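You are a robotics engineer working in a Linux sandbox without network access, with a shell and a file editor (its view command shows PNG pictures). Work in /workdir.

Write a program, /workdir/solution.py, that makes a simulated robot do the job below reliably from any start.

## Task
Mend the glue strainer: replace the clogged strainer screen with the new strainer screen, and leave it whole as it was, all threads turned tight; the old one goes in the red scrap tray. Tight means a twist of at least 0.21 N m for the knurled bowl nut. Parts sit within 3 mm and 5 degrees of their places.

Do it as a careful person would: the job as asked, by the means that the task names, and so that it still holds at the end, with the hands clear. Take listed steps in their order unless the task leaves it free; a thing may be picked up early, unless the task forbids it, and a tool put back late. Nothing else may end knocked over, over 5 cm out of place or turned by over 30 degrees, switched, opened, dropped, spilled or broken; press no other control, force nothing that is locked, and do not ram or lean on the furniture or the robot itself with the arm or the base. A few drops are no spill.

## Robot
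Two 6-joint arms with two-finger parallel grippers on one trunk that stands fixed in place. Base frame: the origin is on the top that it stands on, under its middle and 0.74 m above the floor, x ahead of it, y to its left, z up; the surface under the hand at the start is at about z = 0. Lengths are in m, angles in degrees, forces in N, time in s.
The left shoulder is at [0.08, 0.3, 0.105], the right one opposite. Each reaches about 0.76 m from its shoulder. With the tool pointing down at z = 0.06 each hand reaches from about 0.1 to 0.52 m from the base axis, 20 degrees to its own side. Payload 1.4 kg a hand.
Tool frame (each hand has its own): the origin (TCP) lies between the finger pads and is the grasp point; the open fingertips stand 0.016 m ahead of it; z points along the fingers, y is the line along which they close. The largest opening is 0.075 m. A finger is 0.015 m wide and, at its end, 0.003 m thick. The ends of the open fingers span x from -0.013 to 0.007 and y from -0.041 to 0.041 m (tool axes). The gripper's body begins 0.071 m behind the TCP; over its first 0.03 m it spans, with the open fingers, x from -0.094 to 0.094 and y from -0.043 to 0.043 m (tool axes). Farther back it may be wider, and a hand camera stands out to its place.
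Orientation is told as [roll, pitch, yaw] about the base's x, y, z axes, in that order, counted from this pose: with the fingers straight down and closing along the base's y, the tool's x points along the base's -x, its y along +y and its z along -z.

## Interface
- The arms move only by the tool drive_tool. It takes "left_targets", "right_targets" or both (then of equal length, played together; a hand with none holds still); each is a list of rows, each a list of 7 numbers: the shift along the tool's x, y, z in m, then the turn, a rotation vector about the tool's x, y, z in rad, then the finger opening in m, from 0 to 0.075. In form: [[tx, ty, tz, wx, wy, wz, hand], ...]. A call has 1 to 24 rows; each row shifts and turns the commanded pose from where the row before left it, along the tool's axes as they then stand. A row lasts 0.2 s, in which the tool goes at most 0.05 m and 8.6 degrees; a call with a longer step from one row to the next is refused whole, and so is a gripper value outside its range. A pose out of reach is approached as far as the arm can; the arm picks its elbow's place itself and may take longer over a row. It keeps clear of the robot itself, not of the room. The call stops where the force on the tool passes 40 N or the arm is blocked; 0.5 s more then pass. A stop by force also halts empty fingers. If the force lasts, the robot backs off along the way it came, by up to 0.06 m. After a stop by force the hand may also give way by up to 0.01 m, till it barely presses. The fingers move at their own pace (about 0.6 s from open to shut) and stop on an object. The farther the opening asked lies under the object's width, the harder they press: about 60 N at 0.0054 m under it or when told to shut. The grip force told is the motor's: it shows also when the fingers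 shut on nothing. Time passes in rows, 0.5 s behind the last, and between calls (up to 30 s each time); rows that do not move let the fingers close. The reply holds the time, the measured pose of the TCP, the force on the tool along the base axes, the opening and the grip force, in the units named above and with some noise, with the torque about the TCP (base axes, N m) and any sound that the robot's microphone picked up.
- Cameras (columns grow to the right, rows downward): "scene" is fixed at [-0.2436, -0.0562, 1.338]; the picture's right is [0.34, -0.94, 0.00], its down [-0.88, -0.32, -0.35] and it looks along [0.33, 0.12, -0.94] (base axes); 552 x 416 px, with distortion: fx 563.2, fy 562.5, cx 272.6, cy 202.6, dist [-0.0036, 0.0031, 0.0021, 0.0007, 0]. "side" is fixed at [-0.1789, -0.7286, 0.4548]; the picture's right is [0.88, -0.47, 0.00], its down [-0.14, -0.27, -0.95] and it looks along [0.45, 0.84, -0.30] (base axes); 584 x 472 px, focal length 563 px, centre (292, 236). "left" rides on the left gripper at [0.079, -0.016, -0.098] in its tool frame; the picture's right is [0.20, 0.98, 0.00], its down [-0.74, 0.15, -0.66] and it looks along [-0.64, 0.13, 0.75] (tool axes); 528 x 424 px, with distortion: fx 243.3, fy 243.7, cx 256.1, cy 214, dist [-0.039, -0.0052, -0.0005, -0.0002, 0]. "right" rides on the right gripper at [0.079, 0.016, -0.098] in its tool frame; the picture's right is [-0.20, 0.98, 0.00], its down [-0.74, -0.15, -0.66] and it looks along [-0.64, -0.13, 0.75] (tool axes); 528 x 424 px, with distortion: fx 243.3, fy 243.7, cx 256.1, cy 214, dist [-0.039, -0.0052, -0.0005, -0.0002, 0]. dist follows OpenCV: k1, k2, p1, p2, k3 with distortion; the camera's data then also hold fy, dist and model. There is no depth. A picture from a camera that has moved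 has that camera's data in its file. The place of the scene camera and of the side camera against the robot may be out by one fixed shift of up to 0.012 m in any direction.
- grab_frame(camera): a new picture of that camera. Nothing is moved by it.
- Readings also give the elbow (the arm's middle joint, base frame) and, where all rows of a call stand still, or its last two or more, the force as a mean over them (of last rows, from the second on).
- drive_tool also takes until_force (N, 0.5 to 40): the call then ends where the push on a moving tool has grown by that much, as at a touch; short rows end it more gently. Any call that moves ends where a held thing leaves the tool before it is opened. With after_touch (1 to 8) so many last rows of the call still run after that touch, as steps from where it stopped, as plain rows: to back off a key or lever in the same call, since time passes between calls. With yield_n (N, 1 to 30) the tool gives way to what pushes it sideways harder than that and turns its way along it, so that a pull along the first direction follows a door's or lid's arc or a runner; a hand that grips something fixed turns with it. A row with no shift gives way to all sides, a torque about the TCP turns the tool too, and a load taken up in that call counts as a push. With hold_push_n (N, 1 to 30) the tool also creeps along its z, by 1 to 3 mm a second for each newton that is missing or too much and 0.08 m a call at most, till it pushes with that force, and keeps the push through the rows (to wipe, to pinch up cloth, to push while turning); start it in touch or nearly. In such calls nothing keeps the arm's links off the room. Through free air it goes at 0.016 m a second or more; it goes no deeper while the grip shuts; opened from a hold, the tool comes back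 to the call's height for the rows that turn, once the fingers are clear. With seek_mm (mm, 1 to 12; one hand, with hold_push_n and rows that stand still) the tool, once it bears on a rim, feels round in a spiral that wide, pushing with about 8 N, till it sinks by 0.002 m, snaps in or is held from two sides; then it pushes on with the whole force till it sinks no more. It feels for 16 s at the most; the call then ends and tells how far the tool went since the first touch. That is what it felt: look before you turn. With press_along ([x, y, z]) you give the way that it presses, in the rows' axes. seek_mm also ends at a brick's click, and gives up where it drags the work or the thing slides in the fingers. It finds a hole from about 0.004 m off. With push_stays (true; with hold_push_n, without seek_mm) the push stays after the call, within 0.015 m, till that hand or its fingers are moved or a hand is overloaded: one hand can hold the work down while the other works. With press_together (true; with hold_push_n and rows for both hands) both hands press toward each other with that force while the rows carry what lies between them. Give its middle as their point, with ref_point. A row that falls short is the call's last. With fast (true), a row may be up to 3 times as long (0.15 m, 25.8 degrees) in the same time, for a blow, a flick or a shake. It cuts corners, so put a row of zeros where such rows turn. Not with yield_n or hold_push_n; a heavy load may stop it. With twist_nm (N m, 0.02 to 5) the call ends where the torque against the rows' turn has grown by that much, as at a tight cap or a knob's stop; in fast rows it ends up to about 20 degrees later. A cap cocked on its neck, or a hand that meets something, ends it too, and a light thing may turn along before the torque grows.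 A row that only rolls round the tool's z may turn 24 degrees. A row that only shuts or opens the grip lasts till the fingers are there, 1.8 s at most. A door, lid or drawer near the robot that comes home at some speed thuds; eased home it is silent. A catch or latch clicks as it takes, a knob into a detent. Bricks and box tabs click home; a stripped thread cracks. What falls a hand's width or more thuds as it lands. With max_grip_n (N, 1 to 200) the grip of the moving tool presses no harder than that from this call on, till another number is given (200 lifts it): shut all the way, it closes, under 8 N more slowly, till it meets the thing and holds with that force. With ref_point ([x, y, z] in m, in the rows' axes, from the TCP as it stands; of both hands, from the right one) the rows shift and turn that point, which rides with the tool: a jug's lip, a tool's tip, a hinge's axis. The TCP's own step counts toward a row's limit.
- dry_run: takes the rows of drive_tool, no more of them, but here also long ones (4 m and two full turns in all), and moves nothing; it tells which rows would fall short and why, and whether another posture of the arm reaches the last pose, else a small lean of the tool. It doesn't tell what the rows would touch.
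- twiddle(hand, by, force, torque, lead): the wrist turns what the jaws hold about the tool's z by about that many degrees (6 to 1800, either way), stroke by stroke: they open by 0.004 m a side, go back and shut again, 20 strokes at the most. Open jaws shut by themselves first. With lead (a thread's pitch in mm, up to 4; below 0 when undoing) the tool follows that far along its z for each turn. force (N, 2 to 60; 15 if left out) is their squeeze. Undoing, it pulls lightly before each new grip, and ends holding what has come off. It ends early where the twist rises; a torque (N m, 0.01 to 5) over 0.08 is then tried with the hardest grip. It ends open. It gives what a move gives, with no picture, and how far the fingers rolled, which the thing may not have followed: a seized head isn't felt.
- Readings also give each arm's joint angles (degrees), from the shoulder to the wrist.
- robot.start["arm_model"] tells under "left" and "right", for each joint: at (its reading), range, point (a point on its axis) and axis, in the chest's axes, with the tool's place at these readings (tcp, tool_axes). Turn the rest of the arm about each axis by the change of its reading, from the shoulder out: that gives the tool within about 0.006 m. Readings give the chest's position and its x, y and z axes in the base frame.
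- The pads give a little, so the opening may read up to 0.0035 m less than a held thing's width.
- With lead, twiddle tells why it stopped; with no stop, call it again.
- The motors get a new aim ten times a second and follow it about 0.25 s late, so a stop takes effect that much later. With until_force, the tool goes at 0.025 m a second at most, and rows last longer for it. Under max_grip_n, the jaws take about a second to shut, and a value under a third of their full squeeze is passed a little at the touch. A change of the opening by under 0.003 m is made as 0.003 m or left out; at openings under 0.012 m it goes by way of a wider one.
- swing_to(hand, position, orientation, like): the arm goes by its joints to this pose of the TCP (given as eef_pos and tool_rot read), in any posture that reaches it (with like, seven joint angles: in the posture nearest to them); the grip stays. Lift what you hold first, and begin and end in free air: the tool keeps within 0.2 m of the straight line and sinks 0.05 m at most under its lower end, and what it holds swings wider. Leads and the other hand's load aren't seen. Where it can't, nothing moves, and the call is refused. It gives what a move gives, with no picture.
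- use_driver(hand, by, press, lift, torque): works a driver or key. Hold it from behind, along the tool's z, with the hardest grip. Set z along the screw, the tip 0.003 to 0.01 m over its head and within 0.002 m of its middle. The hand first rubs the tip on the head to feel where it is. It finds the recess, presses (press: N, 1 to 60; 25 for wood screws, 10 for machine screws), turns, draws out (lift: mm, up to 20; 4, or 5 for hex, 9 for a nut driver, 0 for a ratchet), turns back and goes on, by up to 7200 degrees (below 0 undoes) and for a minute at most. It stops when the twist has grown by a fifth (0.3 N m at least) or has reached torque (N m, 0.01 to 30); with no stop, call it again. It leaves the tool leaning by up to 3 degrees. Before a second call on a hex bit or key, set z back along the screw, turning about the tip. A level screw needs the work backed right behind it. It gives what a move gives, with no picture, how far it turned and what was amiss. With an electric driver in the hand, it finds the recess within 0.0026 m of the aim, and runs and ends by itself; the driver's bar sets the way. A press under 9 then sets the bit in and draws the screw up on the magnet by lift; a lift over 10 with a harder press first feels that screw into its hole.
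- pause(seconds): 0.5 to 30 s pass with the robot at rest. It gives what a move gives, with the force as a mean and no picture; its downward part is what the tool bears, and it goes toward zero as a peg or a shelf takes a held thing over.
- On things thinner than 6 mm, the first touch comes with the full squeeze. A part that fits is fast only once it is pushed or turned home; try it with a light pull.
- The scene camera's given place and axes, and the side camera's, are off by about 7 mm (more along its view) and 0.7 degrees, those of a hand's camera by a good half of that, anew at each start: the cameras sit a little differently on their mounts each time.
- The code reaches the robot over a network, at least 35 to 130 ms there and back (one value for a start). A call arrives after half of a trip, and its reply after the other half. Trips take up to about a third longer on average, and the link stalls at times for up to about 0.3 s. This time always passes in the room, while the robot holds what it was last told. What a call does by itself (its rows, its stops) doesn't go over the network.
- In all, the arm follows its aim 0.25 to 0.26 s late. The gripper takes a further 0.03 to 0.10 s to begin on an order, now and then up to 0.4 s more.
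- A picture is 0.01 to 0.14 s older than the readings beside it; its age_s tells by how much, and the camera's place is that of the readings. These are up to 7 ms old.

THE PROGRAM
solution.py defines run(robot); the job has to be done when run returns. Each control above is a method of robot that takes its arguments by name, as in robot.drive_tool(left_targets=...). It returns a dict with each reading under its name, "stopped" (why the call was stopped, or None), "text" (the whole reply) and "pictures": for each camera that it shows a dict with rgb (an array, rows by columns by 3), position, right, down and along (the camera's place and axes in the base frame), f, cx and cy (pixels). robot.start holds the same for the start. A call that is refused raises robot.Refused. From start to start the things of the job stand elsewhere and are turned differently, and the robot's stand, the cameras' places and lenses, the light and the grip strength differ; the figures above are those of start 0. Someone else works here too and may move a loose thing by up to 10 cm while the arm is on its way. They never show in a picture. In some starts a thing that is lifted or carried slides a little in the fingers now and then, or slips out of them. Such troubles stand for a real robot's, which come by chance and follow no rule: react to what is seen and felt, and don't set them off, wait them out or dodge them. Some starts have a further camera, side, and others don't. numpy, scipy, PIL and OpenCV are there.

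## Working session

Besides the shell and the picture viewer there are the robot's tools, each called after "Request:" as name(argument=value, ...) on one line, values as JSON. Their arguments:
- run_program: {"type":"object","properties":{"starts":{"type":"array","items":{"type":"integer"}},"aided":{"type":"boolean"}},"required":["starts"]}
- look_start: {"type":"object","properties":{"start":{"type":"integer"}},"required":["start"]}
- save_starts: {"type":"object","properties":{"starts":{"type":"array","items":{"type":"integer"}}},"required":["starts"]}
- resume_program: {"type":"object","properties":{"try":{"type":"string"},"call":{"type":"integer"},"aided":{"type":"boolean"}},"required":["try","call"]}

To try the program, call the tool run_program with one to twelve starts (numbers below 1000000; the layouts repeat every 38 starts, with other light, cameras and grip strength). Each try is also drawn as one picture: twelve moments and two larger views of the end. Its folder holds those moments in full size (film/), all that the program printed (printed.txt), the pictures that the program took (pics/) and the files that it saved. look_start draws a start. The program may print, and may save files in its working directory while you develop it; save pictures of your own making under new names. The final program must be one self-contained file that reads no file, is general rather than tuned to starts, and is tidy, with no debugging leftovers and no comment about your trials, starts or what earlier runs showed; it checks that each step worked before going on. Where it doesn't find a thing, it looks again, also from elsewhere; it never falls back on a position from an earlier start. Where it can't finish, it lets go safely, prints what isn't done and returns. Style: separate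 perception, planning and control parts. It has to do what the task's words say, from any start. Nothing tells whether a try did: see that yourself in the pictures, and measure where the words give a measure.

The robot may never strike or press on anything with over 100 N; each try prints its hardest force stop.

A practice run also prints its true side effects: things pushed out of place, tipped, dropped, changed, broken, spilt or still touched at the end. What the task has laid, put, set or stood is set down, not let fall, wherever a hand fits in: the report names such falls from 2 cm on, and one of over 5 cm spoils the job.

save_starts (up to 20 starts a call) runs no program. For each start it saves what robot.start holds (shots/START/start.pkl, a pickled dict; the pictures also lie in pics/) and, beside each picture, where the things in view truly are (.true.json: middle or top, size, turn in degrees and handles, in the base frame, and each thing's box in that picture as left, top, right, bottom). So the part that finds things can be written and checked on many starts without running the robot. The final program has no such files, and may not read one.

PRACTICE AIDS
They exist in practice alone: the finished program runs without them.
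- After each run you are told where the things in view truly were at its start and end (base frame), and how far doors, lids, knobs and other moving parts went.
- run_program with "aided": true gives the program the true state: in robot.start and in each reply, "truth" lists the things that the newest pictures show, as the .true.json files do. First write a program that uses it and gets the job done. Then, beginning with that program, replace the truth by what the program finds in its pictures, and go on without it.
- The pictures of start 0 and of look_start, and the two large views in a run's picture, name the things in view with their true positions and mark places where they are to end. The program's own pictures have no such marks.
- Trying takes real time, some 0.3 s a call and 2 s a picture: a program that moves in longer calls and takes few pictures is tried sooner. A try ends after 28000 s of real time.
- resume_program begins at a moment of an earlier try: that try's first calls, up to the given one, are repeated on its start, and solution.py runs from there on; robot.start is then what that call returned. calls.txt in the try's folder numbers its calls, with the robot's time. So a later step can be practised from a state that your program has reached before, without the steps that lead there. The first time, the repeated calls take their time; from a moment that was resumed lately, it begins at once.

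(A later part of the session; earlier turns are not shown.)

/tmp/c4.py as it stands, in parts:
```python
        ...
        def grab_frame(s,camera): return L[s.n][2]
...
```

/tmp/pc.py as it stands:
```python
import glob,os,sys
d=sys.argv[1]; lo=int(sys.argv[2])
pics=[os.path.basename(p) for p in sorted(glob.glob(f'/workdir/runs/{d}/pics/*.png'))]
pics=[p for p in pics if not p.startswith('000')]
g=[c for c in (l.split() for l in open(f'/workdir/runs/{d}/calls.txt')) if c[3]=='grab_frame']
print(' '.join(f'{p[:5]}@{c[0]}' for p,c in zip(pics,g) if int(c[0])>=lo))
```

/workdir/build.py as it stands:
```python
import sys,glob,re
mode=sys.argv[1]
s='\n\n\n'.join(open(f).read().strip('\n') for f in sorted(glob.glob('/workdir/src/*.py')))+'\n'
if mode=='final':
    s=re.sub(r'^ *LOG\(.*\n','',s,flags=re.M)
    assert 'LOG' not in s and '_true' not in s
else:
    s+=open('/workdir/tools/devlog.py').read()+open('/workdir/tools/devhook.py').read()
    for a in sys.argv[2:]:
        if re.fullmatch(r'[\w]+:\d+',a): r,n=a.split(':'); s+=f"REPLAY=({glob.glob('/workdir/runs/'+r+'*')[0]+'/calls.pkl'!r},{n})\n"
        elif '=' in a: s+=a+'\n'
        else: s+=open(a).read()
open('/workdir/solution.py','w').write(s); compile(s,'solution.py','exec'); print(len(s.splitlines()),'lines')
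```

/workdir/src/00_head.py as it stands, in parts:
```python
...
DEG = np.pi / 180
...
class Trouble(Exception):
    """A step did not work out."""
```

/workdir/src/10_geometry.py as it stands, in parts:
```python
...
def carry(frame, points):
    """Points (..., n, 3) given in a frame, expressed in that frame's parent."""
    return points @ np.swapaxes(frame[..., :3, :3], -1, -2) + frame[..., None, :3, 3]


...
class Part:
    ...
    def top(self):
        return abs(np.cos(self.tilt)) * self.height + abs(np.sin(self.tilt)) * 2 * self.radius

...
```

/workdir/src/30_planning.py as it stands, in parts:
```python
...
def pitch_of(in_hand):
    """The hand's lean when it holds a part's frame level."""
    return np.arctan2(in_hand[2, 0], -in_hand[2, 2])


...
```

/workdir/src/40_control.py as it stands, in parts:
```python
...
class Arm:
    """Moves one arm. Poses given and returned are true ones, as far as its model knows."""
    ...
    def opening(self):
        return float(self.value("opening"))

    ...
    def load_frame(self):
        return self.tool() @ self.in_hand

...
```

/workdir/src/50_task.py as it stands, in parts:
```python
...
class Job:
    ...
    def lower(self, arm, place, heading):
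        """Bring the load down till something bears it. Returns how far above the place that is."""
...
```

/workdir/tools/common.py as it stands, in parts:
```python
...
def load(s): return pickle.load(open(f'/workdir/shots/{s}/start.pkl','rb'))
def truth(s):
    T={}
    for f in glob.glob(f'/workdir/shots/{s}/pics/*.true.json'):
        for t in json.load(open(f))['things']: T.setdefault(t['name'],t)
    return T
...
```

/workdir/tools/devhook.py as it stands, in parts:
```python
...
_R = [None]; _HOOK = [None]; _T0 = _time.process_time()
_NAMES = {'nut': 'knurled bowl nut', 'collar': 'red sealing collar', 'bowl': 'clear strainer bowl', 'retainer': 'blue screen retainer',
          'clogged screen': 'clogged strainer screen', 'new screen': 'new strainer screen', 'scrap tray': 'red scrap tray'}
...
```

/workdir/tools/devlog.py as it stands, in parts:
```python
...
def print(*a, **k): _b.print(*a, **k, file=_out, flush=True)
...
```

```bash
cd /workdir; for d in runs/*; do if [ -f $d/out.txt ] && grep -q "left the tool" $d/out.txt && ! grep -q "_DROPS\|x_drop\|forced" $d/solution.py; then echo "$d: $(grep -A1 'left the tool' $d/out.txt | grep -h 'DROP' | cut -c1-210)"; fi; done | head -50; echo; grep -l "left the tool" runs/*/printed.txt | tr '\n' ' '; cat tools/x_drop.py | head -30
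```

```text
runs/013_start20: 
runs/018_start16: 150 294.7  15 DROP bowl tool [166.8 151.  220. ] | [166. 146. 105.] y-90 t19 | [166. 146. 105.] y-90 t19 | [166. 146. 105.] y-90 t19
runs/018_start23: 169 326.4  18 DROP clogged screen tool [166.1 102.1 169.2] | [170. 100.  73.] y-97 t0 | [170. 100.  73.] y-97 t0 | [170. 100.  73.] y-97 t0
829 1209.2 186 DROP clogged screen tool [114.7   0.5 121.5] | [112.  -2.  31.] y-93 t0 | [112.  -2.  31.] y-93 t0 | [112.  -2.  31.] y-93 t0
989 1439.4 239 DROP clogged screen tool [113.9  -0.  104.6] | [104.  -1.  31.] y-96 t0 | [104.  -1.  31.] y-96 t0 | [104.  -1.  31.] y-96 t0
runs/019_start12: 114 240.0  13 DROP nut tool [264.6  86.2 147.9] | [339. -29.  16.] y-17 t90 | [339. -29.  16.] y-17 t90 | [339. -29.  16.] y-17 t90
146 284.9  16 DROP collar tool [278.5 117.2 122.2] | [190. 151.   5.] y-167 t180 | [190. 151.   5.] y-167 t180 | [190. 151.   5.] y-167 t180
178 332.8  19 DROP bowl tool [169.1  54.4 183.3] | [170.  49.  83.] y-82 t0 | [170.  49.  83.] y-82 t0 | [170.  49.  83.] y-82 t0
227 401.4  25 DROP retainer tool [254.5  82.2 153.6] | None | None | None
253 437.4  26 DROP clogged screen tool [168.2  52.6 190.7] | None | None | None
281 474.6  27 DROP new screen tool [105.5 171.1 140.2] | None | None | None
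runs/019_start14: 116 248.2  13 DROP nut tool [211.7  85.4 218.9] | [286.  37.   9.] y95 t180 | [286.  37.   9.] y95 t180 | [286.  37.   9.] y95 t180
150 295.6  17 DROP collar tool [248.  240.2  50.8] | [243. 238.   5.] y-16 t0 | [243. 238.   5.] y-16 t0 | [243. 238.   5.] y-16 t0
184 348.0  21 DROP bowl tool [227.6 157.8 236.4] | [246. 280.  27.] y-179 t90 | [246. 280.  27.] y-179 t90 | [246. 280.  27.] y-179 t90
218 394.4  25 DROP retainer tool [220.3 174.3 178.2] | None | None | None
245 430.3  26 DROP clogged screen tool [168.7 102.2 182.5] | None | None | None
278 474.0  29 DROP new screen tool [186.2 -58.1  58.8] | None | None | None
runs/019_start2: 105 237.7  13 DROP nut tool [220.3  32.1 144.8] | None | None | None
134 276.8  16 DROP collar tool [199.7  58.1 174.5] | None | None | None
163 319.7  18 DROP bowl tool [186.4  82.2 230.9] | [  86. -833. -712.] y106 t90 | [ 108. -908. -712.] y-74 t90 | [ 109. -910. -712.] y-74 t90
192 359.0  20 DROP retainer tool [217.3  61.1 180.6] | None | None | None
218 396.5  21 DROP clogged screen tool [166.2 151.3 206.4] | None | None | None
248 438.7  23 DROP new screen tool [  8.7  87.8 114.6] | None | None | None
runs/019_start24:  97 226.1  13 DROP nut tool [292.4 195.  111.2] | [350. 112.  10.] y38 t9 | [350. 112.  10.] y38 t9 | [350. 112.  10.] y38 t9
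131 272.1  16 DROP collar tool [293.2 197.  105.3] | [342. 166.   5.] y33 t0 | [342. 166.   5.] y33 t0 | [342. 166.   5.] y33 t0
165 323.7  21 DROP bowl tool [233.7 187.  196.7] | [261. 217.  28.] y-27 t90 | [261. 217.  28.] y-27 t90 | [261. 217.  28.] y-27 t90
197 369.7  23 DROP retainer tool [168.5 101.6 172.5] | [170. 100. 110.] y-90 t0 | [170. 100. 110.] y-90 t0 | [170. 100. 110.] y-90 t0
244 435.8  30 DROP clogged screen tool [232.1 191.  199.1] | [257. -21.  17.] y-123 t90 | [257. -21.  17.] y-123 t90 | [257. -21.  17.] y-123 t90
276 485.5  33 DROP new screen tool [116.4  -9.2 134. ] | [169.  -1.  18.] y42 t90 | [169.  -1.  18.] y42 t90 | [169.  -1.  18.] y42 t90
runs/019_start25: 116 238.7  13 DROP nut tool [259.9 275.5 145. ] | [307. 113.   9.] y167 t180 | [307. 113.   9.] y167 t180 | [307. 113.   9.] y167 t180
152 289.8  16 DROP collar tool [249.6 351.6 107.6] | None | None | None
181 334.9  18 DROP bowl tool [246.7 301.5 184.1] | None | None | None
214 384.5  22 DROP retainer tool [243.  267.3 150.1] | [242. 230.   6.] y-42 t0 | [242. 230.   6.] y-42 t0 | [242. 230.   6.] y-42 t0
247 434.9  26 DROP clogged screen tool [246.7 226.5 203.6] | None | None | None
281 485.1  30 DROP new screen tool [239.5 216.3 165.3] | None | None | None
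runs/019_start26: 100 230.9  13 DROP nut tool [247.7 152.  134.2] | [300. -21.  16.] y44 t90 | [300. -21.  16.] y44 t90 | [300. -21.  16.] y44 t90
132 275.3  17 DROP collar tool [215.4 131.2 152.8] | [274.  81.  13.] y-37 t90 | [274.  81.  13.] y-37 t90 | [274.  81.  13.] y-37 t90
165 322.3  19 DROP bowl tool [167.8  52.5 186. ] | [167.  46. 106.] y-104 t17 | [167.  46. 106.] y-104 t17 | [167.  46. 106.] y-104 t17
runs/019_start28:  97 227.0  14 DROP nut tool [252.1 108.8 166.3] | [ 308. -153.    9.] y-82 t180 | [ 308. -153.    9.] y-82 t180 | [ 308. -153.    9.] y-82 t180
129 270.6  17 DROP collar tool [294.9  42.3 108.8] | [262.  34.   5.] y-88 t0 | [262.  34.   5.] y-88 t0 | [262.  34.   5.] y-88 t0
160 318.4  20 DROP bowl tool [167.6  53.9 207. ] | [171.  53.  89.] y-93 t6 | [171.  53.  89.] y-93 t6 | [171.  53.  89.] y-93 t6
runs/019_start3: 111 233.2  13 DROP nut tool [175.1  42.1 192.8] | [ 89. -80.  13.] y-159 t180 | [ 89. -80.  13.] y-159 t180 | [ 89. -80.  13.] y-159 t180
145 280.1  17 DROP collar tool [207.2  54.1 164.5] | [215.  -3.   5.] y7 t0 | [215.  -3.   5.] y7 t0 | [215.  -3.   5.] y7 t0
178 330.0  21 DROP bowl tool [214.6  43.6 212.2] | [ 273. -223.   28.] y-158 t90 | [ 273. -223.   28.] y-158 t90 | [ 273. -223.   28.] y-158 t90
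213 378.5  25 DROP retainer tool [253.5 104.7 102.9] | [242.  81.   6.] y-67 t0 | [242.  81.   6.] y-67 t0 | [242.  81.   6.] y-67 t0
246 426.7  27 DROP clogged screen tool [118.8 104.3 207.2] | [120. 100.  73.] y-114 t0 | [120. 100.  73.] y-114 t0 | [120. 100.  73.] y-114 t0
runs/019_start30: 124 250.3  13 DROP nut tool [277.9  23.6  31.6] | [266. -25.   9.] y-66 t180 | [266. -25.   9.] y-66 t180 | [266. -25.   9.] y-66 t180
157 299.4  17 DROP collar tool [257.5 283.6 133.9] | [257. 240.   5.] y-23 t0 | [257. 240.   5.] y-23 t0 | [257. 240.   5.] y-23 t0
189 347.2  21 DROP bowl tool [232.8 220.5 253. ] | None | None | None
218 384.8  23 DROP retainer tool [216.3 224.5 169.1] | None | None | None

runs/016_start10/printed.txt runs/030_start118/printed.txt runs/041_start164/printed.txt runs/042_start173/printed.txt runs/053_start201/printed.txt 
# ---- dev: let parts go on purpose, to see how they come to rest
import zlib as _z
_rng = np.random.default_rng(_z.crc32(repr(_time.time()).encode()))
_D = {'left': None, 'chance': 1.0, 'count': 0, 'most': 99}
_send = Arm.send
def _dropping(self, aims, **options):
    job = _D.get('job')
    if self.load is None or self.load in job.scene.stack or options or job.scene.knows(self.load):
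        if self.load is None: _D['left'] = None
        return _send(self, aims, **options)
    if _D['left'] is None:
        _D['left'] = (_rng.uniform(0.03, 0.12) if _rng.random() < 0.6 else _rng.uniform(0.12, 0.3)) if _rng.random() < _D['chance'] and _D['count'] < _D['most'] else 1e9
    aims = np.array(aims); path = np.cumsum(np.linalg.norm(np.diff(np.vstack([place_of(self.aim)[None], place_of(aims)]), axis=0), axis=1))
    if path[-1] < _D['left']:
        _D['left'] -= path[-1]; return _send(self, aims, **options)
    i = int(np.argmax(path >= _D['left'])); _D['left'] = 1e9; _D['count'] += 1
    rows, ends = zip(*self.rows_to(aims[:i + 3])); rows = [list(r) for r in rows]
    for r in rows[max(len(rows) - 3, 0):]: r[6] = round(min(2 * self.load.radius + 0.008, 0.075), 4)
    for k in range(0, len(rows), 24): self.take_reading(self.robot.drive_tool(**{f"{self.side}_targets": rows[k:k + 24]}))
    self.aim = self.chain.forward(self.read); self.lead = np.zeros(6)
    _send(self, [self.aim] * 3)
    return 'INJECTED: the held thing left the tool'
Arm.send = _dropping
_init = Job.__init__
def _init2(self, robot): _init(self, robot); _D['job'] = self
Job.__init__ = _init2
```

Request:
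run_program(starts=[202,203,204,205,206,207,208,209,210,211,212,213])

```text
start 202: the program ran to its end; ended at 732 s after 398 calls; force stops 0; side effects: none; picture: runs/054_start202/film.png
truly, at the start (base frame, m): new strainer screen middle [0.107, 0.167, 0.031], turned -104.0 degrees; blue screen retainer middle [0.17, 0.05, 0.11], turned -90.0 degrees; clear strainer bowl middle [0.17, 0.05, 0.083], turned -90.0 degrees; red sealing collar middle [0.17, 0.05, 0.128], turned -90.0 degrees; knurled bowl nut middle [0.17, 0.05, 0.142], turned -90.0 degrees; clogged strainer screen middle [0.17, 0.05, 0.073], turned -90.0 degrees; red scrap tray inside top [0.2, -0.091, 0.004], turned -6.0 degrees; leaflet middle [0.456, -0.008, 0.133], turned -98.0 degrees; red scrap tray middle [0.2, -0.091, 0.015], turned -6.0 degrees; ink cartridge middle [0.77, -0.1, 0.098], turned -90.0 degrees; ink cartridge middle [0.77, -0.05, 0.098], turned -90.0 degrees
truly, at the end (base frame, m): new strainer screen middle [0.17, 0.05, 0.073], turned -140.0 degrees; blue screen retainer middle [0.17, 0.05, 0.11], turned -97.0 degrees; clear strainer bowl middle [0.17, 0.05, 0.083], turned -95.0 degrees; red sealing collar middle [0.17, 0.05, 0.129], turned -67.0 degrees; knurled bowl nut middle [0.17, 0.05, 0.142], turned -10.0 degrees; clogged strainer screen middle [0.202, -0.098, 0.035], turned -88.0 degrees; red scrap tray inside top [0.2, -0.091, 0.004], turned -6.0 degrees
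Done: the strainer has its new screen and is tight; the old screen is in the tray.

start 203: the program ran to its end; ended at 750 s after 424 calls; force stops 0; side effects: none; picture: runs/054_start203/film.png
truly, at the start (base frame, m): new strainer screen middle [0.235, 0.062, 0.031], turned -63.0 degrees; blue screen retainer middle [0.17, 0.15, 0.11], turned -90.0 degrees; clear strainer bowl middle [0.17, 0.15, 0.083], turned -90.0 degrees; red sealing collar middle [0.17, 0.15, 0.128], turned -90.0 degrees; knurled bowl nut middle [0.17, 0.15, 0.142], turned -90.0 degrees; clogged strainer screen middle [0.17, 0.15, 0.073], turned -90.0 degrees; red scrap tray inside top [0.2, -0.16, 0.004], turned -90.0 degrees; leaflet middle [0.473, 0.199, 0.133], turned -99.0 degrees; red scrap tray middle [0.2, -0.16, 0.015], turned -90.0 degrees
truly, at the end (base frame, m): new strainer screen middle [0.17, 0.15, 0.073], turned -70.0 degrees; blue screen retainer middle [0.171, 0.15, 0.11], turned -150.0 degrees; clear strainer bowl middle [0.17, 0.15, 0.083], turned -132.0 degrees; red sealing collar middle [0.17, 0.15, 0.129], turned -110.0 degrees; knurled bowl nut middle [0.17, 0.15, 0.142], turned -69.0 degrees; clogged strainer screen middle [0.203, -0.163, 0.035], turned -99.0 degrees; red scrap tray inside top [0.2, -0.16, 0.004], turned -90.0 degrees; red scrap tray middle [0.2, -0.16, 0.015], turned -90.0 degrees; leaflet middle [0.473, 0.199, 0.133], turned -99.0 degrees
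Setback: the retainer has been moved.
Done: the strainer has its new screen and is tight; the old screen is in the tray.

start 204: the program ran to its end; ended at 741 s after 382 calls; force stops 0; side effects: none; picture: runs/054_start204/film.png
truly, at the start (base frame, m): new strainer screen middle [0.196, -0.037, 0.031], turned -2.0 degrees; blue screen retainer middle [0.17, 0.1, 0.11], turned -90.0 degrees; clear strainer bowl middle [0.17, 0.1, 0.083], turned -90.0 degrees; red sealing collar middle [0.17, 0.1, 0.128], turned -90.0 degrees; knurled bowl nut middle [0.17, 0.1, 0.142], turned -90.0 degrees; clogged strainer screen middle [0.17, 0.1, 0.073], turned -90.0 degrees; red scrap tray inside top [0.2, -0.21, 0.004], turned -90.0 degrees; leaflet middle [0.46, 0.122, 0.133], turned -78.0 degrees; red scrap tray middle [0.2, -0.21, 0.015], turned -90.0 degrees; ink cartridge middle [0.77, -0.05, 0.098], turned -90.0 degrees
truly, at the end (base frame, m): new strainer screen middle [0.17, 0.1, 0.073], turned -4.0 degrees; blue screen retainer middle [0.17, 0.1, 0.11], turned -92.0 degrees; clear strainer bowl middle [0.17, 0.1, 0.083], turned -102.0 degrees; red sealing collar middle [0.169, 0.1, 0.129], turned -114.0 degrees; knurled bowl nut middle [0.17, 0.1, 0.142], turned 54.0 degrees; clogged strainer screen middle [0.198, -0.213, 0.035], turned -124.0 degrees; red scrap tray inside top [0.2, -0.21, 0.004], turned -90.0 degrees; red scrap tray middle [0.2, -0.21, 0.015], turned -90.0 degrees
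Done: the strainer has its new screen and is tight; the old screen is in the tray.

start 205: the program ran to its end; ended at 736 s after 393 calls; force stops 0; side effects: none; picture: runs/054_start205/film.png
truly, at the start (base frame, m): new strainer screen middle [0.072, 0.112, 0.031], turned -26.0 degrees; blue screen retainer middle [0.17, 0.15, 0.11], turned -90.0 degrees; clear strainer bowl middle [0.17, 0.15, 0.083], turned -90.0 degrees; red sealing collar middle [0.17, 0.15, 0.128], turned -90.0 degrees; knurled bowl nut middle [0.17, 0.15, 0.142], turned -90.0 degrees; clogged strainer screen middle [0.17, 0.15, 0.073], turned -90.0 degrees; red scrap tray inside top [0.163, -0.086, 0.004], turned -121.0 degrees; leaflet middle [0.41, 0.071, 0.133], turned -79.0 degrees; red scrap tray middle [0.163, -0.086, 0.015], turned -121.0 degrees
truly, at the end (base frame, m): new strainer screen middle [0.17, 0.15, 0.073], turned -15.0 degrees; blue screen retainer middle [0.17, 0.151, 0.11], turned -90.0 degrees; clear strainer bowl middle [0.17, 0.149, 0.083], turned -120.0 degrees; red sealing collar middle [0.171, 0.15, 0.129], turned -79.0 degrees; knurled bowl nut middle [0.17, 0.15, 0.142], turned -19.0 degrees; clogged strainer screen middle [0.164, -0.092, 0.035], turned -130.0 degrees; red scrap tray inside top [0.163, -0.086, 0.004], turned -121.0 degrees
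Done: the strainer has its new screen and is tight; the old screen is in the tray.

start 206: the program ran to its end; ended at 735 s after 380 calls; force stops 0; side effects: none; picture: runs/054_start206/film.png
truly, at the start (base frame, m): new strainer screen middle [0.097, 0.089, 0.031], turned 6.0 degrees; blue screen retainer middle [0.17, 0.15, 0.11], turned -90.0 degrees; clear strainer bowl middle [0.17, 0.15, 0.083], turned -90.0 degrees; red sealing collar middle [0.17, 0.15, 0.128], turned -90.0 degrees; knurled bowl nut middle [0.17, 0.15, 0.142], turned -90.0 degrees; clogged strainer screen middle [0.17, 0.15, 0.073], turned -90.0 degrees; red scrap tray inside top [0.2, -0.16, 0.004], turned -90.0 degrees; leaflet middle [0.476, 0.221, 0.133], turned -87.0 degrees; red scrap tray middle [0.2, -0.16, 0.015], turned -90.0 degrees
truly, at the end (base frame, m): new strainer screen middle [0.17, 0.15, 0.073], turned 101.0 degrees; blue screen retainer middle [0.17, 0.15, 0.11], turned -109.0 degrees; clear strainer bowl middle [0.17, 0.15, 0.083], turned -80.0 degrees; red sealing collar middle [0.169, 0.15, 0.129], turned -100.0 degrees; knurled bowl nut middle [0.17, 0.15, 0.142], turned 89.0 degrees; clogged strainer screen middle [0.196, -0.16, 0.035], turned -110.0 degrees; red scrap tray inside top [0.2, -0.16, 0.004], turned -90.0 degrees; red scrap tray middle [0.2, -0.16, 0.015], turned -90.0 degrees; leaflet middle [0.476, 0.221, 0.133], turned -87.0 degrees
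Done: the strainer has its new screen and is tight; the old screen is in the tray.

start 207: the program ran to its end; ended at 721 s after 353 calls; force stops 0; side effects: none; picture: runs/054_start207/film.png
truly, at the start (base frame, m): new strainer screen middle [0.079, -0.034, 0.031], turned -81.0 degrees; blue screen retainer middle [0.17, 0.05, 0.11], turned -90.0 degrees; clear strainer bowl middle [0.17, 0.05, 0.083], turned -90.0 degrees; red sealing collar middle [0.17, 0.05, 0.128], turned -90.0 degrees; knurled bowl nut middle [0.17, 0.05, 0.142], turned -90.0 degrees; clogged strainer screen middle [0.17, 0.05, 0.073], turned -90.0 degrees; red scrap tray inside top [0.208, -0.093, 0.004], turned 144.0 degrees; leaflet middle [0.473, -0.022, 0.133], turned -85.0 degrees; red scrap tray middle [0.208, -0.093, 0.015], turned 144.0 degrees; ink cartridge middle [0.77, -0.1, 0.098], turned -90.0 degrees; ink cartridge middle [0.77, -0.05, 0.098], turned -90.0 degrees
truly, at the end (base frame, m): new strainer screen middle [0.17, 0.049, 0.073], turned 15.0 degrees; blue screen retainer middle [0.17, 0.05, 0.11], turned -98.0 degrees; clear strainer bowl middle [0.17, 0.049, 0.083], turned -129.0 degrees; red sealing collar middle [0.17, 0.05, 0.129], turned -91.0 degrees; knurled bowl nut middle [0.17, 0.05, 0.142], turned -5.0 degrees; clogged strainer screen middle [0.21, -0.095, 0.035], turned -123.0 degrees; red scrap tray inside top [0.208, -0.093, 0.004], turned 144.0 degrees
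Done: the strainer has its new screen and is tight; the old screen is in the tray.

start 208: the program ran to its end; ended at 1713 s after 509 calls; force stops 0; side effects: strainer bowl on the floor; picture: runs/054_start208/film.png
truly, at the start (base frame, m): new strainer screen middle [0.199, -0.025, 0.031], turned -138.0 degrees; blue screen retainer middle [0.17, 0.15, 0.11], turned -90.0 degrees; clear strainer bowl middle [0.17, 0.15, 0.083], turned -90.0 degrees; red sealing collar middle [0.17, 0.15, 0.128], turned -90.0 degrees; knurled bowl nut middle [0.17, 0.15, 0.142], turned -90.0 degrees; clogged strainer screen middle [0.17, 0.15, 0.073], turned -90.0 degrees; red scrap tray inside top [0.2, -0.16, 0.004], turned -90.0 degrees; red scrap tray middle [0.2, -0.16, 0.015], turned -90.0 degrees; leaflet middle [0.399, 0.176, 0.133], turned -77.0 degrees
truly, at the end (base frame, m): new strainer screen middle [0.199, -0.025, 0.031], turned -138.0 degrees; blue screen retainer middle [0.17, 0.15, 0.11], turned -90.0 degrees; red sealing collar middle [0.264, 0.032, 0.005], turned -27.0 degrees; knurled bowl nut middle [0.268, 0.461, 0.009], turned 129.0 degrees; clogged strainer screen middle [0.17, 0.15, 0.073], turned -90.0 degrees; red scrap tray inside top [0.2, -0.16, 0.004], turned -90.0 degrees; red scrap tray middle [0.2, -0.16, 0.015], turned -90.0 degrees; leaflet middle [0.399, 0.176, 0.133], turned -77.0 degrees
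Setback: the left arm was held up: stopped in row 2 (left hand): the held thing left the tool; the commanded pose is now the measured one.
Setback: the left arm was held up: stopped in row 22 (left hand): the held thing left the tool; the commanded pose is now the measured one.
Setback: the bowl is nowhere to be seen.
Setback: the bowl is nowhere to be seen.
Setback: the bowl is nowhere to be seen.
Stopped: the bowl is nowhere to be seen. Not done: the clogged screen is not in the scrap tray; the new screen is not in its place; the bowl is not in its place; the collar is not in its place; the nut is not in its place; the nut has not been tightened

start 209: the program ran to its end; ended at 840 s after 423 calls; force stops 0; side effects: none; picture: runs/054_start209/film.png
truly, at the start (base frame, m): new strainer screen middle [0.106, 0.062, 0.031], turned 49.0 degrees; blue screen retainer middle [0.17, 0.15, 0.11], turned -90.0 degrees; clear strainer bowl middle [0.17, 0.15, 0.083], turned -90.0 degrees; red sealing collar middle [0.17, 0.15, 0.128], turned -90.0 degrees; knurled bowl nut middle [0.17, 0.15, 0.142], turned -90.0 degrees; clogged strainer screen middle [0.17, 0.15, 0.073], turned -90.0 degrees; red scrap tray inside top [0.2, -0.16, 0.004], turned -90.0 degrees; leaflet middle [0.431, 0.2, 0.133], turned -102.0 degrees; red scrap tray middle [0.2, -0.16, 0.015], turned -90.0 degrees
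truly, at the end (base frame, m): new strainer screen middle [0.17, 0.15, 0.073], turned 73.0 degrees; blue screen retainer middle [0.17, 0.151, 0.11], turned -91.0 degrees; clear strainer bowl middle [0.17, 0.149, 0.083], turned -119.0 degrees; red sealing collar middle [0.17, 0.15, 0.129], turned -90.0 degrees; knurled bowl nut middle [0.17, 0.15, 0.142], turned 6.0 degrees; clogged strainer screen middle [0.194, -0.16, 0.035], turned -98.0 degrees; red scrap tray inside top [0.2, -0.16, 0.004], turned -90.0 degrees; red scrap tray middle [0.2, -0.16, 0.015], turned -90.0 degrees; leaflet middle [0.431, 0.2, 0.133], turned -102.0 degrees
Setback: the left arm was held up: stopped in row 6 (left hand): the held thing left the tool; the commanded pose is now the measured one.
Done: the strainer has its new screen and is tight; the old screen is in the tray.

start 210: the program ran to its end; ended at 882 s after 433 calls; force stops 0; side effects: none; picture: runs/054_start210/film.png
truly, at the start (base frame, m): new strainer screen middle [0.099, -0.122, 0.031], turned -78.0 degrees; blue screen retainer middle [0.17, -0.05, 0.11], turned -90.0 degrees; clear strainer bowl middle [0.17, -0.05, 0.083], turned -90.0 degrees; red sealing collar middle [0.17, -0.05, 0.128], turned -90.0 degrees; knurled bowl nut middle [0.17, -0.05, 0.142], turned -90.0 degrees; clogged strainer screen middle [0.17, -0.05, 0.073], turned -90.0 degrees; red scrap tray inside top [0.2, -0.36, 0.004], turned -90.0 degrees; red scrap tray middle [0.2, -0.36, 0.015], turned -90.0 degrees; leaflet middle [0.359, -0.004, 0.133], turned -78.0 degrees; ink cartridge middle [0.77, -0.2, 0.098], turned -90.0 degrees; ink cartridge middle [0.77, -0.15, 0.098], turned -90.0 degrees
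truly, at the end (base frame, m): new strainer screen middle [0.17, -0.05, 0.073], turned -50.0 degrees; blue screen retainer middle [0.171, -0.05, 0.11], turned -100.0 degrees; clear strainer bowl middle [0.17, -0.05, 0.083], turned -84.0 degrees; red sealing collar middle [0.17, -0.05, 0.129], turned -100.0 degrees; knurled bowl nut middle [0.17, -0.05, 0.142], turned -30.0 degrees; clogged strainer screen middle [0.201, -0.363, 0.035], turned 141.0 degrees; red scrap tray inside top [0.2, -0.36, 0.004], turned -90.0 degrees; red scrap tray middle [0.2, -0.36, 0.015], turned -90.0 degrees
Setback: the right arm was held up: stopped in row 12 (right hand): the held thing left the tool; the commanded pose is now the measured one.
Setback: the right arm was held up: stopped in row 6 (right hand): the held thing left the tool; the commanded pose is now the measured one.
Done: the strainer has its new screen and is tight; the old screen is in the tray.

start 211: the program ran to its end; ended at 714 s after 391 calls; force stops 0; side effects: none; picture: runs/054_start211/film.png
truly, at the start (base frame, m): new strainer screen middle [0.033, 0.094, 0.031], turned -179.0 degrees; blue screen retainer middle [0.17, 0.15, 0.11], turned -90.0 degrees; clear strainer bowl middle [0.17, 0.15, 0.083], turned -90.0 degrees; red sealing collar middle [0.17, 0.15, 0.128], turned -90.0 degrees; knurled bowl nut middle [0.17, 0.15, 0.142], turned -90.0 degrees; clogged strainer screen middle [0.17, 0.15, 0.073], turned -90.0 degrees; red scrap tray inside top [0.2, -0.16, 0.004], turned -90.0 degrees; red scrap tray middle [0.2, -0.16, 0.015], turned -90.0 degrees; leaflet middle [0.398, 0.253, 0.133], turned -70.0 degrees
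truly, at the end (base frame, m): new strainer screen middle [0.17, 0.15, 0.073], turned -71.0 degrees; blue screen retainer middle [0.169, 0.15, 0.11], turned -91.0 degrees; clear strainer bowl middle [0.17, 0.15, 0.083], turned -142.0 degrees; red sealing collar middle [0.17, 0.151, 0.129], turned -85.0 degrees; knurled bowl nut middle [0.17, 0.15, 0.142], turned -14.0 degrees; clogged strainer screen middle [0.202, -0.162, 0.035], turned -115.0 degrees; red scrap tray inside top [0.2, -0.16, 0.004], turned -90.0 degrees; leaflet middle [0.398, 0.253, 0.133], turned -70.0 degrees; red scrap tray middle [0.2, -0.16, 0.015], turned -90.0 degrees
Done: the strainer has its new screen and is tight; the old screen is in the tray.

start 212: the program ran to its end; ended at 793 s after 406 calls; force stops 0; side effects: none; picture: runs/054_start212/film.png
truly, at the start (base frame, m): new strainer screen middle [-0.001, -0.134, 0.031], turned -94.0 degrees; blue screen retainer middle [0.12, 0.1, 0.11], turned -90.0 degrees; clear strainer bowl middle [0.12, 0.1, 0.083], turned -90.0 degrees; red sealing collar middle [0.12, 0.1, 0.128], turned -90.0 degrees; knurled bowl nut middle [0.12, 0.1, 0.142], turned -90.0 degrees; clogged strainer screen middle [0.12, 0.1, 0.073], turned -90.0 degrees; red scrap tray inside top [0.135, -0.086, 0.004], turned 102.0 degrees; leaflet middle [0.388, 0.031, 0.133], turned -74.0 degrees; red scrap tray middle [0.135, -0.086, 0.015], turned 102.0 degrees; ink cartridge middle [0.72, -0.05, 0.098], turned -90.0 degrees; ink cartridge middle [0.72, 0.0, 0.098], turned -90.0 degrees
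truly, at the end (base frame, m): new strainer screen middle [0.12, 0.099, 0.073], turned 6.0 degrees; blue screen retainer middle [0.12, 0.099, 0.11], turned -78.0 degrees; clear strainer bowl middle [0.12, 0.1, 0.083], turned -30.0 degrees; red sealing collar middle [0.12, 0.1, 0.129], turned -90.0 degrees; knurled bowl nut middle [0.12, 0.1, 0.142], turned -17.0 degrees; clogged strainer screen middle [0.135, -0.089, 0.035], turned -165.0 degrees; red scrap tray inside top [0.135, -0.086, 0.004], turned 103.0 degrees
Setback: the left arm was held up: stopped in row 16 (left hand): the held thing left the tool; the commanded pose is now the measured one.
Done: the strainer has its new screen and is tight; the old screen is in the tray.

start 213: the program ran to its end; ended at 769 s after 374 calls; force stops 0; side effects: none; picture: runs/054_start213/film.png
truly, at the start (base frame, m): new strainer screen middle [0.03, 0.132, 0.031], turned 6.0 degrees; blue screen retainer middle [0.17, 0.1, 0.11], turned -90.0 degrees; clear strainer bowl middle [0.17, 0.1, 0.083], turned -90.0 degrees; red sealing collar middle [0.17, 0.1, 0.128], turned -90.0 degrees; knurled bowl nut middle [0.17, 0.1, 0.142], turned -90.0 degrees; clogged strainer screen middle [0.17, 0.1, 0.073], turned -90.0 degrees; red scrap tray inside top [0.157, -0.107, 0.004], turned 89.0 degrees; leaflet middle [0.339, 0.239, 0.133], turned -93.0 degrees; red scrap tray middle [0.157, -0.107, 0.015], turned 89.0 degrees; ink cartridge middle [0.77, -0.05, 0.098], turned -90.0 degrees
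truly, at the end (base frame, m): new strainer screen middle [0.17, 0.1, 0.073], turned 5.0 degrees; blue screen retainer middle [0.17, 0.099, 0.11], turned -92.0 degrees; clear strainer bowl middle [0.17, 0.1, 0.083], turned -83.0 degrees; red sealing collar middle [0.17, 0.099, 0.129], turned -93.0 degrees; knurled bowl nut middle [0.17, 0.1, 0.142], turned 1.0 degrees; clogged strainer screen middle [0.157, -0.108, 0.035], turned -55.0 degrees; red scrap tray inside top [0.157, -0.107, 0.004], turned 89.0 degrees; leaflet middle [0.339, 0.239, 0.133], turned -93.0 degrees; red scrap tray middle [0.157, -0.107, 0.015], turned 89.0 degrees
Done: the strainer has its new screen and is tight; the old screen is in the tray.
```

```bash
cd /workdir; cmp solution.py old/final_d.py && echo same; python /tmp/pc.py 054_start208 118 | cut -c1-420; awk '$1>=138 && $1<=175' runs/054_start208/calls.txt | tr '\n' ';' | sed 's/ s drive_tool/d/g; s/ s grab_frame/G/g'
```

```text
same
148_l@119 161_l@131 163_l@133 170_l@139 171_s@140 174_l@143 176_l@145 180_l@149 183_l@151 188_l@156 189_s@157 192_l@160 194_l@162 198_l@166 203_l@170 205_l@172 207_s@174 208_s@175 214_r@180 216_r@182 218_r@184 220_r@186 221_r@187 223_r@189 225_r@191 228_r@193 230_r@195 232_r@197 234_r@199 239_l@203 243_l@206 245_l@208 247_l@210 250_l@212 252_l@214 254_l@216 257_l@218 259_l@220 261_l@222 266_r@226 271_l@231 274_l@233 
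138 292.4d;139 292.5G;140 292.8G;141 294.7d;142 299.8d;143 299.9G;144 301.4d;145 301.5G;146 302.9d;147 304.7d;148 306.3d;149 306.5G;150 310.9d;151 311.0G;152 313.8d;153 315.6d;154 316.6d;155 319.0d;156 319.2G;157 319.7G;158 321.9d;159 324.5d;160 324.7G;161 327.4d;162 327.5G;163 329.0d;164 330.8d;165 334.6d;166 334.8G;167 342.2d;168 343.2d;169 347.2d;170 347.4G;171 351.1d;172 351.3G;173 357.0d;174 357.1G;175 370.9G;
```

View /workdir/runs/054_start208/film.png

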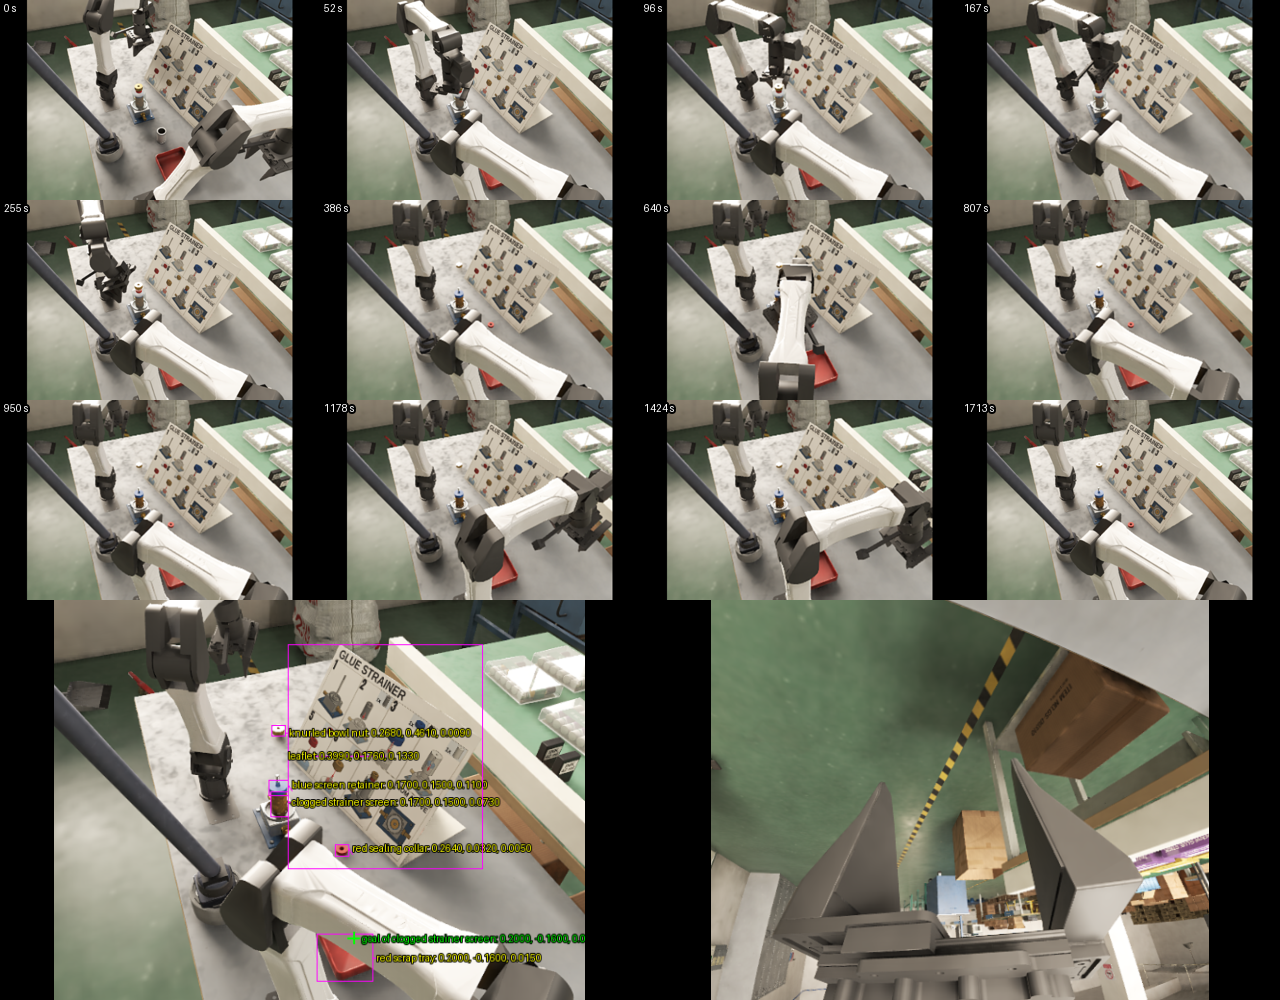

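```bash
cd /workdir; cat > tools/x_fall.py <<'E'

# ---- dev: follow a part that has slipped out; stop when it is off the bench or the stack is back on
_send0 = Arm.send
def _following(self, aims, **options):
    why = _send0(self, aims, **options)
    if why and 'left the tool' in str(why) and self.load is not None:
        r, name = _R[0], _NAMES[self.load.name]; t0 = r.t
        out = ['FALL', self.load.name, 'held at', (carry(self.load_frame(), np.array([[0, 0, self.load.top() / 2]]))[0] * 1e3).round(), 'pitch %.0f' % (pitch_of(self.in_hand) / DEG), 'open %.3f' % self.opening()]
        low = False
        for wait in (0, 0, 0.5, 2.0):
            if wait: r.pause(seconds=wait)
            r.truth.pop(name, None)
            for cam in ['scene', self.side] + ['side'] * ('side' in r.start['pictures']):
                if name not in r.truth: r.grab_frame(camera=cam)
            t = r.truth.get(name); out += ['| %.1f' % (r.t - t0), t and '%s t%.0f' % ((np.array(t['centre']) * 1e3).round(), t['tilt'])]
        _b.print(*out)
    return why
Arm.send = _following
def _enough(self, *a): self.setbacks = 99; raise Trouble('enough')
Job.tighten = _enough
_find0 = Job.find
def _find(self, *a):
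    self.setbacks += 4
    return _find0(self, *a)
Job.find = _find
E
sed -n 1,40p tools/devlog.py | head -50; python build.py dev tools/x_fall.py
```

```text
import builtins as _b, pickle as _pk
_out = open('out.txt', 'w')
def print(*a, **k): _b.print(*a, **k, file=_out, flush=True)
class _Rec:
    """Logs every call; can replay the first calls of an earlier log."""
    def __init__(s, robot, replay=None):
        s._r = robot; s.Refused = robot.Refused; s.start = robot.start; s._f = open('calls.pkl', 'wb'); s._replay = []
        if replay:
            L = []
            with open(replay[0], 'rb') as f:
                try:
                    while True: L.append(_pk.load(f))
                except EOFError: pass
            s.start = L[0][2]; s._replay = L[1:replay[1] + 1]
        s.n = 0; s.t = 0; s.truth = {}; s._note(('start', {}, s.start))
    def _note(s, e):
        _pk.dump(e, s._f); s._f.flush()
        if isinstance(e[2], dict):
            s.t = e[2].get('t', s.t)
            for t in e[2].get('truth', []): s.truth[t['name']] = t
    def __getattr__(s, name):
        def call(**kw):
            s.n += 1
            if s._replay:
                e = s._replay.pop(0); assert e[0] == name, ('replay diverged', s.n, e[0], name); r = e[2]
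            else:
                try: r = getattr(s._r, name)(**kw)
                except s.Refused as x: r = str(x)
            s._note((name, kw, r))
            if isinstance(r, str): raise s.Refused(r)
            return r
        return call
2715 lines
```

Request:
run_program(starts=[201,208,209,210,212], aided=true)

```text
start 201: the program ran to its end; ended at 554 s after 331 calls; force stops 0; side effects: none; picture: runs/055_start201/film.png
truly, at the start (base frame, m): new strainer screen middle [0.203, 0.054, 0.031], turned 163.0 degrees; blue screen retainer middle [0.17, 0.15, 0.11], turned -90.0 degrees; clear strainer bowl middle [0.17, 0.15, 0.083], turned -90.0 degrees; red sealing collar middle [0.17, 0.15, 0.128], turned -90.0 degrees; knurled bowl nut middle [0.17, 0.15, 0.142], turned -90.0 degrees; clogged strainer screen middle [0.17, 0.15, 0.073], turned -90.0 degrees; red scrap tray inside top [0.2, -0.16, 0.004], turned -90.0 degrees; leaflet middle [0.41, 0.151, 0.133], turned -105.0 degrees; red scrap tray middle [0.2, -0.16, 0.015], turned -90.0 degrees
truly, at the end (base frame, m): new strainer screen middle [0.17, 0.149, 0.073], turned -176.0 degrees; blue screen retainer middle [0.171, 0.15, 0.11], turned -102.0 degrees; clear strainer bowl middle [0.171, 0.15, 0.083], turned -133.0 degrees; red sealing collar middle [0.17, 0.15, 0.129], turned -92.0 degrees; knurled bowl nut middle [0.17, 0.15, 0.149], turned -90.0 degrees; clogged strainer screen middle [0.197, -0.162, 0.035], turned -97.0 degrees; red scrap tray inside top [0.2, -0.16, 0.004], turned -90.0 degrees; red scrap tray middle [0.2, -0.16, 0.015], turned -90.0 degrees; leaflet middle [0.41, 0.151, 0.133], turned -105.0 degrees
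Stopped: enough. Not done: the nut has not been tightened | troubles 1

start 208: the program ran to its end; ended at 582 s after 316 calls; force stops 0; side effects: none; picture: runs/055_start208/film.png
truly, at the start (base frame, m): new strainer screen middle [0.199, -0.025, 0.031], turned -138.0 degrees; blue screen retainer middle [0.17, 0.15, 0.11], turned -90.0 degrees; clear strainer bowl middle [0.17, 0.15, 0.083], turned -90.0 degrees; red sealing collar middle [0.17, 0.15, 0.128], turned -90.0 degrees; knurled bowl nut middle [0.17, 0.15, 0.142], turned -90.0 degrees; clogged strainer screen middle [0.17, 0.15, 0.073], turned -90.0 degrees; red scrap tray inside top [0.2, -0.16, 0.004], turned -90.0 degrees; red scrap tray middle [0.2, -0.16, 0.015], turned -90.0 degrees; leaflet middle [0.399, 0.176, 0.133], turned -77.0 degrees
truly, at the end (base frame, m): new strainer screen middle [0.17, 0.149, 0.073], turned -93.0 degrees; blue screen retainer middle [0.171, 0.15, 0.11], turned -110.0 degrees; clear strainer bowl middle [0.17, 0.149, 0.083], turned -123.0 degrees; red sealing collar middle [0.17, 0.15, 0.129], turned -58.0 degrees; knurled bowl nut middle [0.17, 0.15, 0.149], turned -13.0 degrees; clogged strainer screen middle [0.21, -0.16, 0.035], turned -133.0 degrees; red scrap tray inside top [0.2, -0.16, 0.004], turned -90.0 degrees; red scrap tray middle [0.2, -0.16, 0.015], turned -90.0 degrees; leaflet middle [0.399, 0.176, 0.133], turned -77.0 degrees
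Stopped: enough. Not done: the nut has not been tightened | troubles 1

start 209: the program ran to its end; ended at 717 s after 405 calls; force stops 0; side effects: none; picture: runs/055_start209/film.png
truly, at the start (base frame, m): new strainer screen middle [0.106, 0.062, 0.031], turned 49.0 degrees; blue screen retainer middle [0.17, 0.15, 0.11], turned -90.0 degrees; clear strainer bowl middle [0.17, 0.15, 0.083], turned -90.0 degrees; red sealing collar middle [0.17, 0.15, 0.128], turned -90.0 degrees; knurled bowl nut middle [0.17, 0.15, 0.142], turned -90.0 degrees; clogged strainer screen middle [0.17, 0.15, 0.073], turned -90.0 degrees; red scrap tray inside top [0.2, -0.16, 0.004], turned -90.0 degrees; leaflet middle [0.431, 0.2, 0.133], turned -102.0 degrees; red scrap tray middle [0.2, -0.16, 0.015], turned -90.0 degrees
truly, at the end (base frame, m): new strainer screen middle [0.17, 0.15, 0.073], turned 69.0 degrees; blue screen retainer middle [0.17, 0.151, 0.11], turned -92.0 degrees; clear strainer bowl middle [0.17, 0.149, 0.083], turned -173.0 degrees; red sealing collar middle [0.17, 0.15, 0.129], turned -90.0 degrees; knurled bowl nut middle [0.17, 0.15, 0.149], turned -97.0 degrees; clogged strainer screen middle [0.198, -0.161, 0.035], turned -84.0 degrees; red scrap tray inside top [0.2, -0.16, 0.004], turned -90.0 degrees; red scrap tray middle [0.2, -0.16, 0.015], turned -90.0 degrees; leaflet middle [0.431, 0.2, 0.133], turned -102.0 degrees
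FALL clogged screen held at [169. 148. 158.] pitch 25 open 0.005 | 0.0 [170. 150.  73.] t0 | 0.0 [170. 150.  73.] t0 | 1.5 [170. 150.  73.] t0 | 4.2 [170. 150.  73.] t0
Stopped: enough. Not done: the nut has not been tightened | troubles 4

start 210: the program ran to its end; ended at 571 s after 309 calls; force stops 0; side effects: none; picture: runs/055_start210/film.png
truly, at the start (base frame, m): new strainer screen middle [0.099, -0.122, 0.031], turned -78.0 degrees; blue screen retainer middle [0.17, -0.05, 0.11], turned -90.0 degrees; clear strainer bowl middle [0.17, -0.05, 0.083], turned -90.0 degrees; red sealing collar middle [0.17, -0.05, 0.128], turned -90.0 degrees; knurled bowl nut middle [0.17, -0.05, 0.142], turned -90.0 degrees; clogged strainer screen middle [0.17, -0.05, 0.073], turned -90.0 degrees; red scrap tray inside top [0.2, -0.36, 0.004], turned -90.0 degrees; red scrap tray middle [0.2, -0.36, 0.015], turned -90.0 degrees; leaflet middle [0.359, -0.004, 0.133], turned -78.0 degrees; ink cartridge middle [0.77, -0.2, 0.098], turned -90.0 degrees; ink cartridge middle [0.77, -0.15, 0.098], turned -90.0 degrees
truly, at the end (base frame, m): new strainer screen middle [0.17, -0.05, 0.073], turned -51.0 degrees; blue screen retainer middle [0.171, -0.05, 0.11], turned -109.0 degrees; clear strainer bowl middle [0.17, -0.049, 0.083], turned -89.0 degrees; red sealing collar middle [0.17, -0.05, 0.129], turned -86.0 degrees; knurled bowl nut middle [0.17, -0.05, 0.149], turned -41.0 degrees; clogged strainer screen middle [0.198, -0.363, 0.035], turned 141.0 degrees; red scrap tray inside top [0.2, -0.36, 0.004], turned -90.0 degrees; red scrap tray middle [0.2, -0.36, 0.015], turned -90.0 degrees
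Stopped: enough. Not done: the nut has not been tightened | troubles 1

start 212: the program ran to its end; ended at 741 s after 370 calls; force stops 0; side effects: none; picture: runs/055_start212/film.png
truly, at the start (base frame, m): new strainer screen middle [-0.001, -0.134, 0.031], turned -94.0 degrees; blue screen retainer middle [0.12, 0.1, 0.11], turned -90.0 degrees; clear strainer bowl middle [0.12, 0.1, 0.083], turned -90.0 degrees; red sealing collar middle [0.12, 0.1, 0.128], turned -90.0 degrees; knurled bowl nut middle [0.12, 0.1, 0.142], turned -90.0 degrees; clogged strainer screen middle [0.12, 0.1, 0.073], turned -90.0 degrees; red scrap tray inside top [0.135, -0.086, 0.004], turned 102.0 degrees; leaflet middle [0.388, 0.031, 0.133], turned -74.0 degrees; red scrap tray middle [0.135, -0.086, 0.015], turned 102.0 degrees; ink cartridge middle [0.72, -0.05, 0.098], turned -90.0 degrees; ink cartridge middle [0.72, 0.0, 0.098], turned -90.0 degrees
truly, at the end (base frame, m): new strainer screen middle [0.12, 0.099, 0.073], turned -6.0 degrees; blue screen retainer middle [0.12, 0.1, 0.11], turned -91.0 degrees; clear strainer bowl middle [0.12, 0.1, 0.083], turned -79.0 degrees; red sealing collar middle [0.12, 0.1, 0.129], turned -92.0 degrees; knurled bowl nut middle [0.12, 0.1, 0.149], turned -67.0 degrees; clogged strainer screen middle [0.134, -0.093, 0.035], turned -160.0 degrees; red scrap tray inside top [0.135, -0.086, 0.004], turned 103.0 degrees
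Stopped: enough. Not done: the nut has not been tightened | troubles 2
```

```bash
cd /workdir; cat > solution.py <<'E'
import numpy as np
def run(robot):
    s = robot.start
    print('t', s['t'], s['stopped'], 'tool', s['left_eef_pos'], s['left_tool_rot'], 'open', s['left_opening'])
    print([l for l in s['text'].splitlines() if 'sound' in l.lower()])
    for i in range(14):
        seen = {}
        for cam in ('scene', 'side'):
            r = robot.grab_frame(camera=cam)
            seen.update({t['name']: t for t in r.get('truth', [])})
        print('%.1f' % (r['t'] - s['t']), {n.split()[-1]: ((np.array(t['centre']) * 1e3).round().tolist(), round(t['tilt'])) for n, t in seen.items() if n.endswith(WHAT)})
        if i > 3: robot.pause(seconds=0.5)
WHAT = 'bowl'
E
```

```text
(no output)
```

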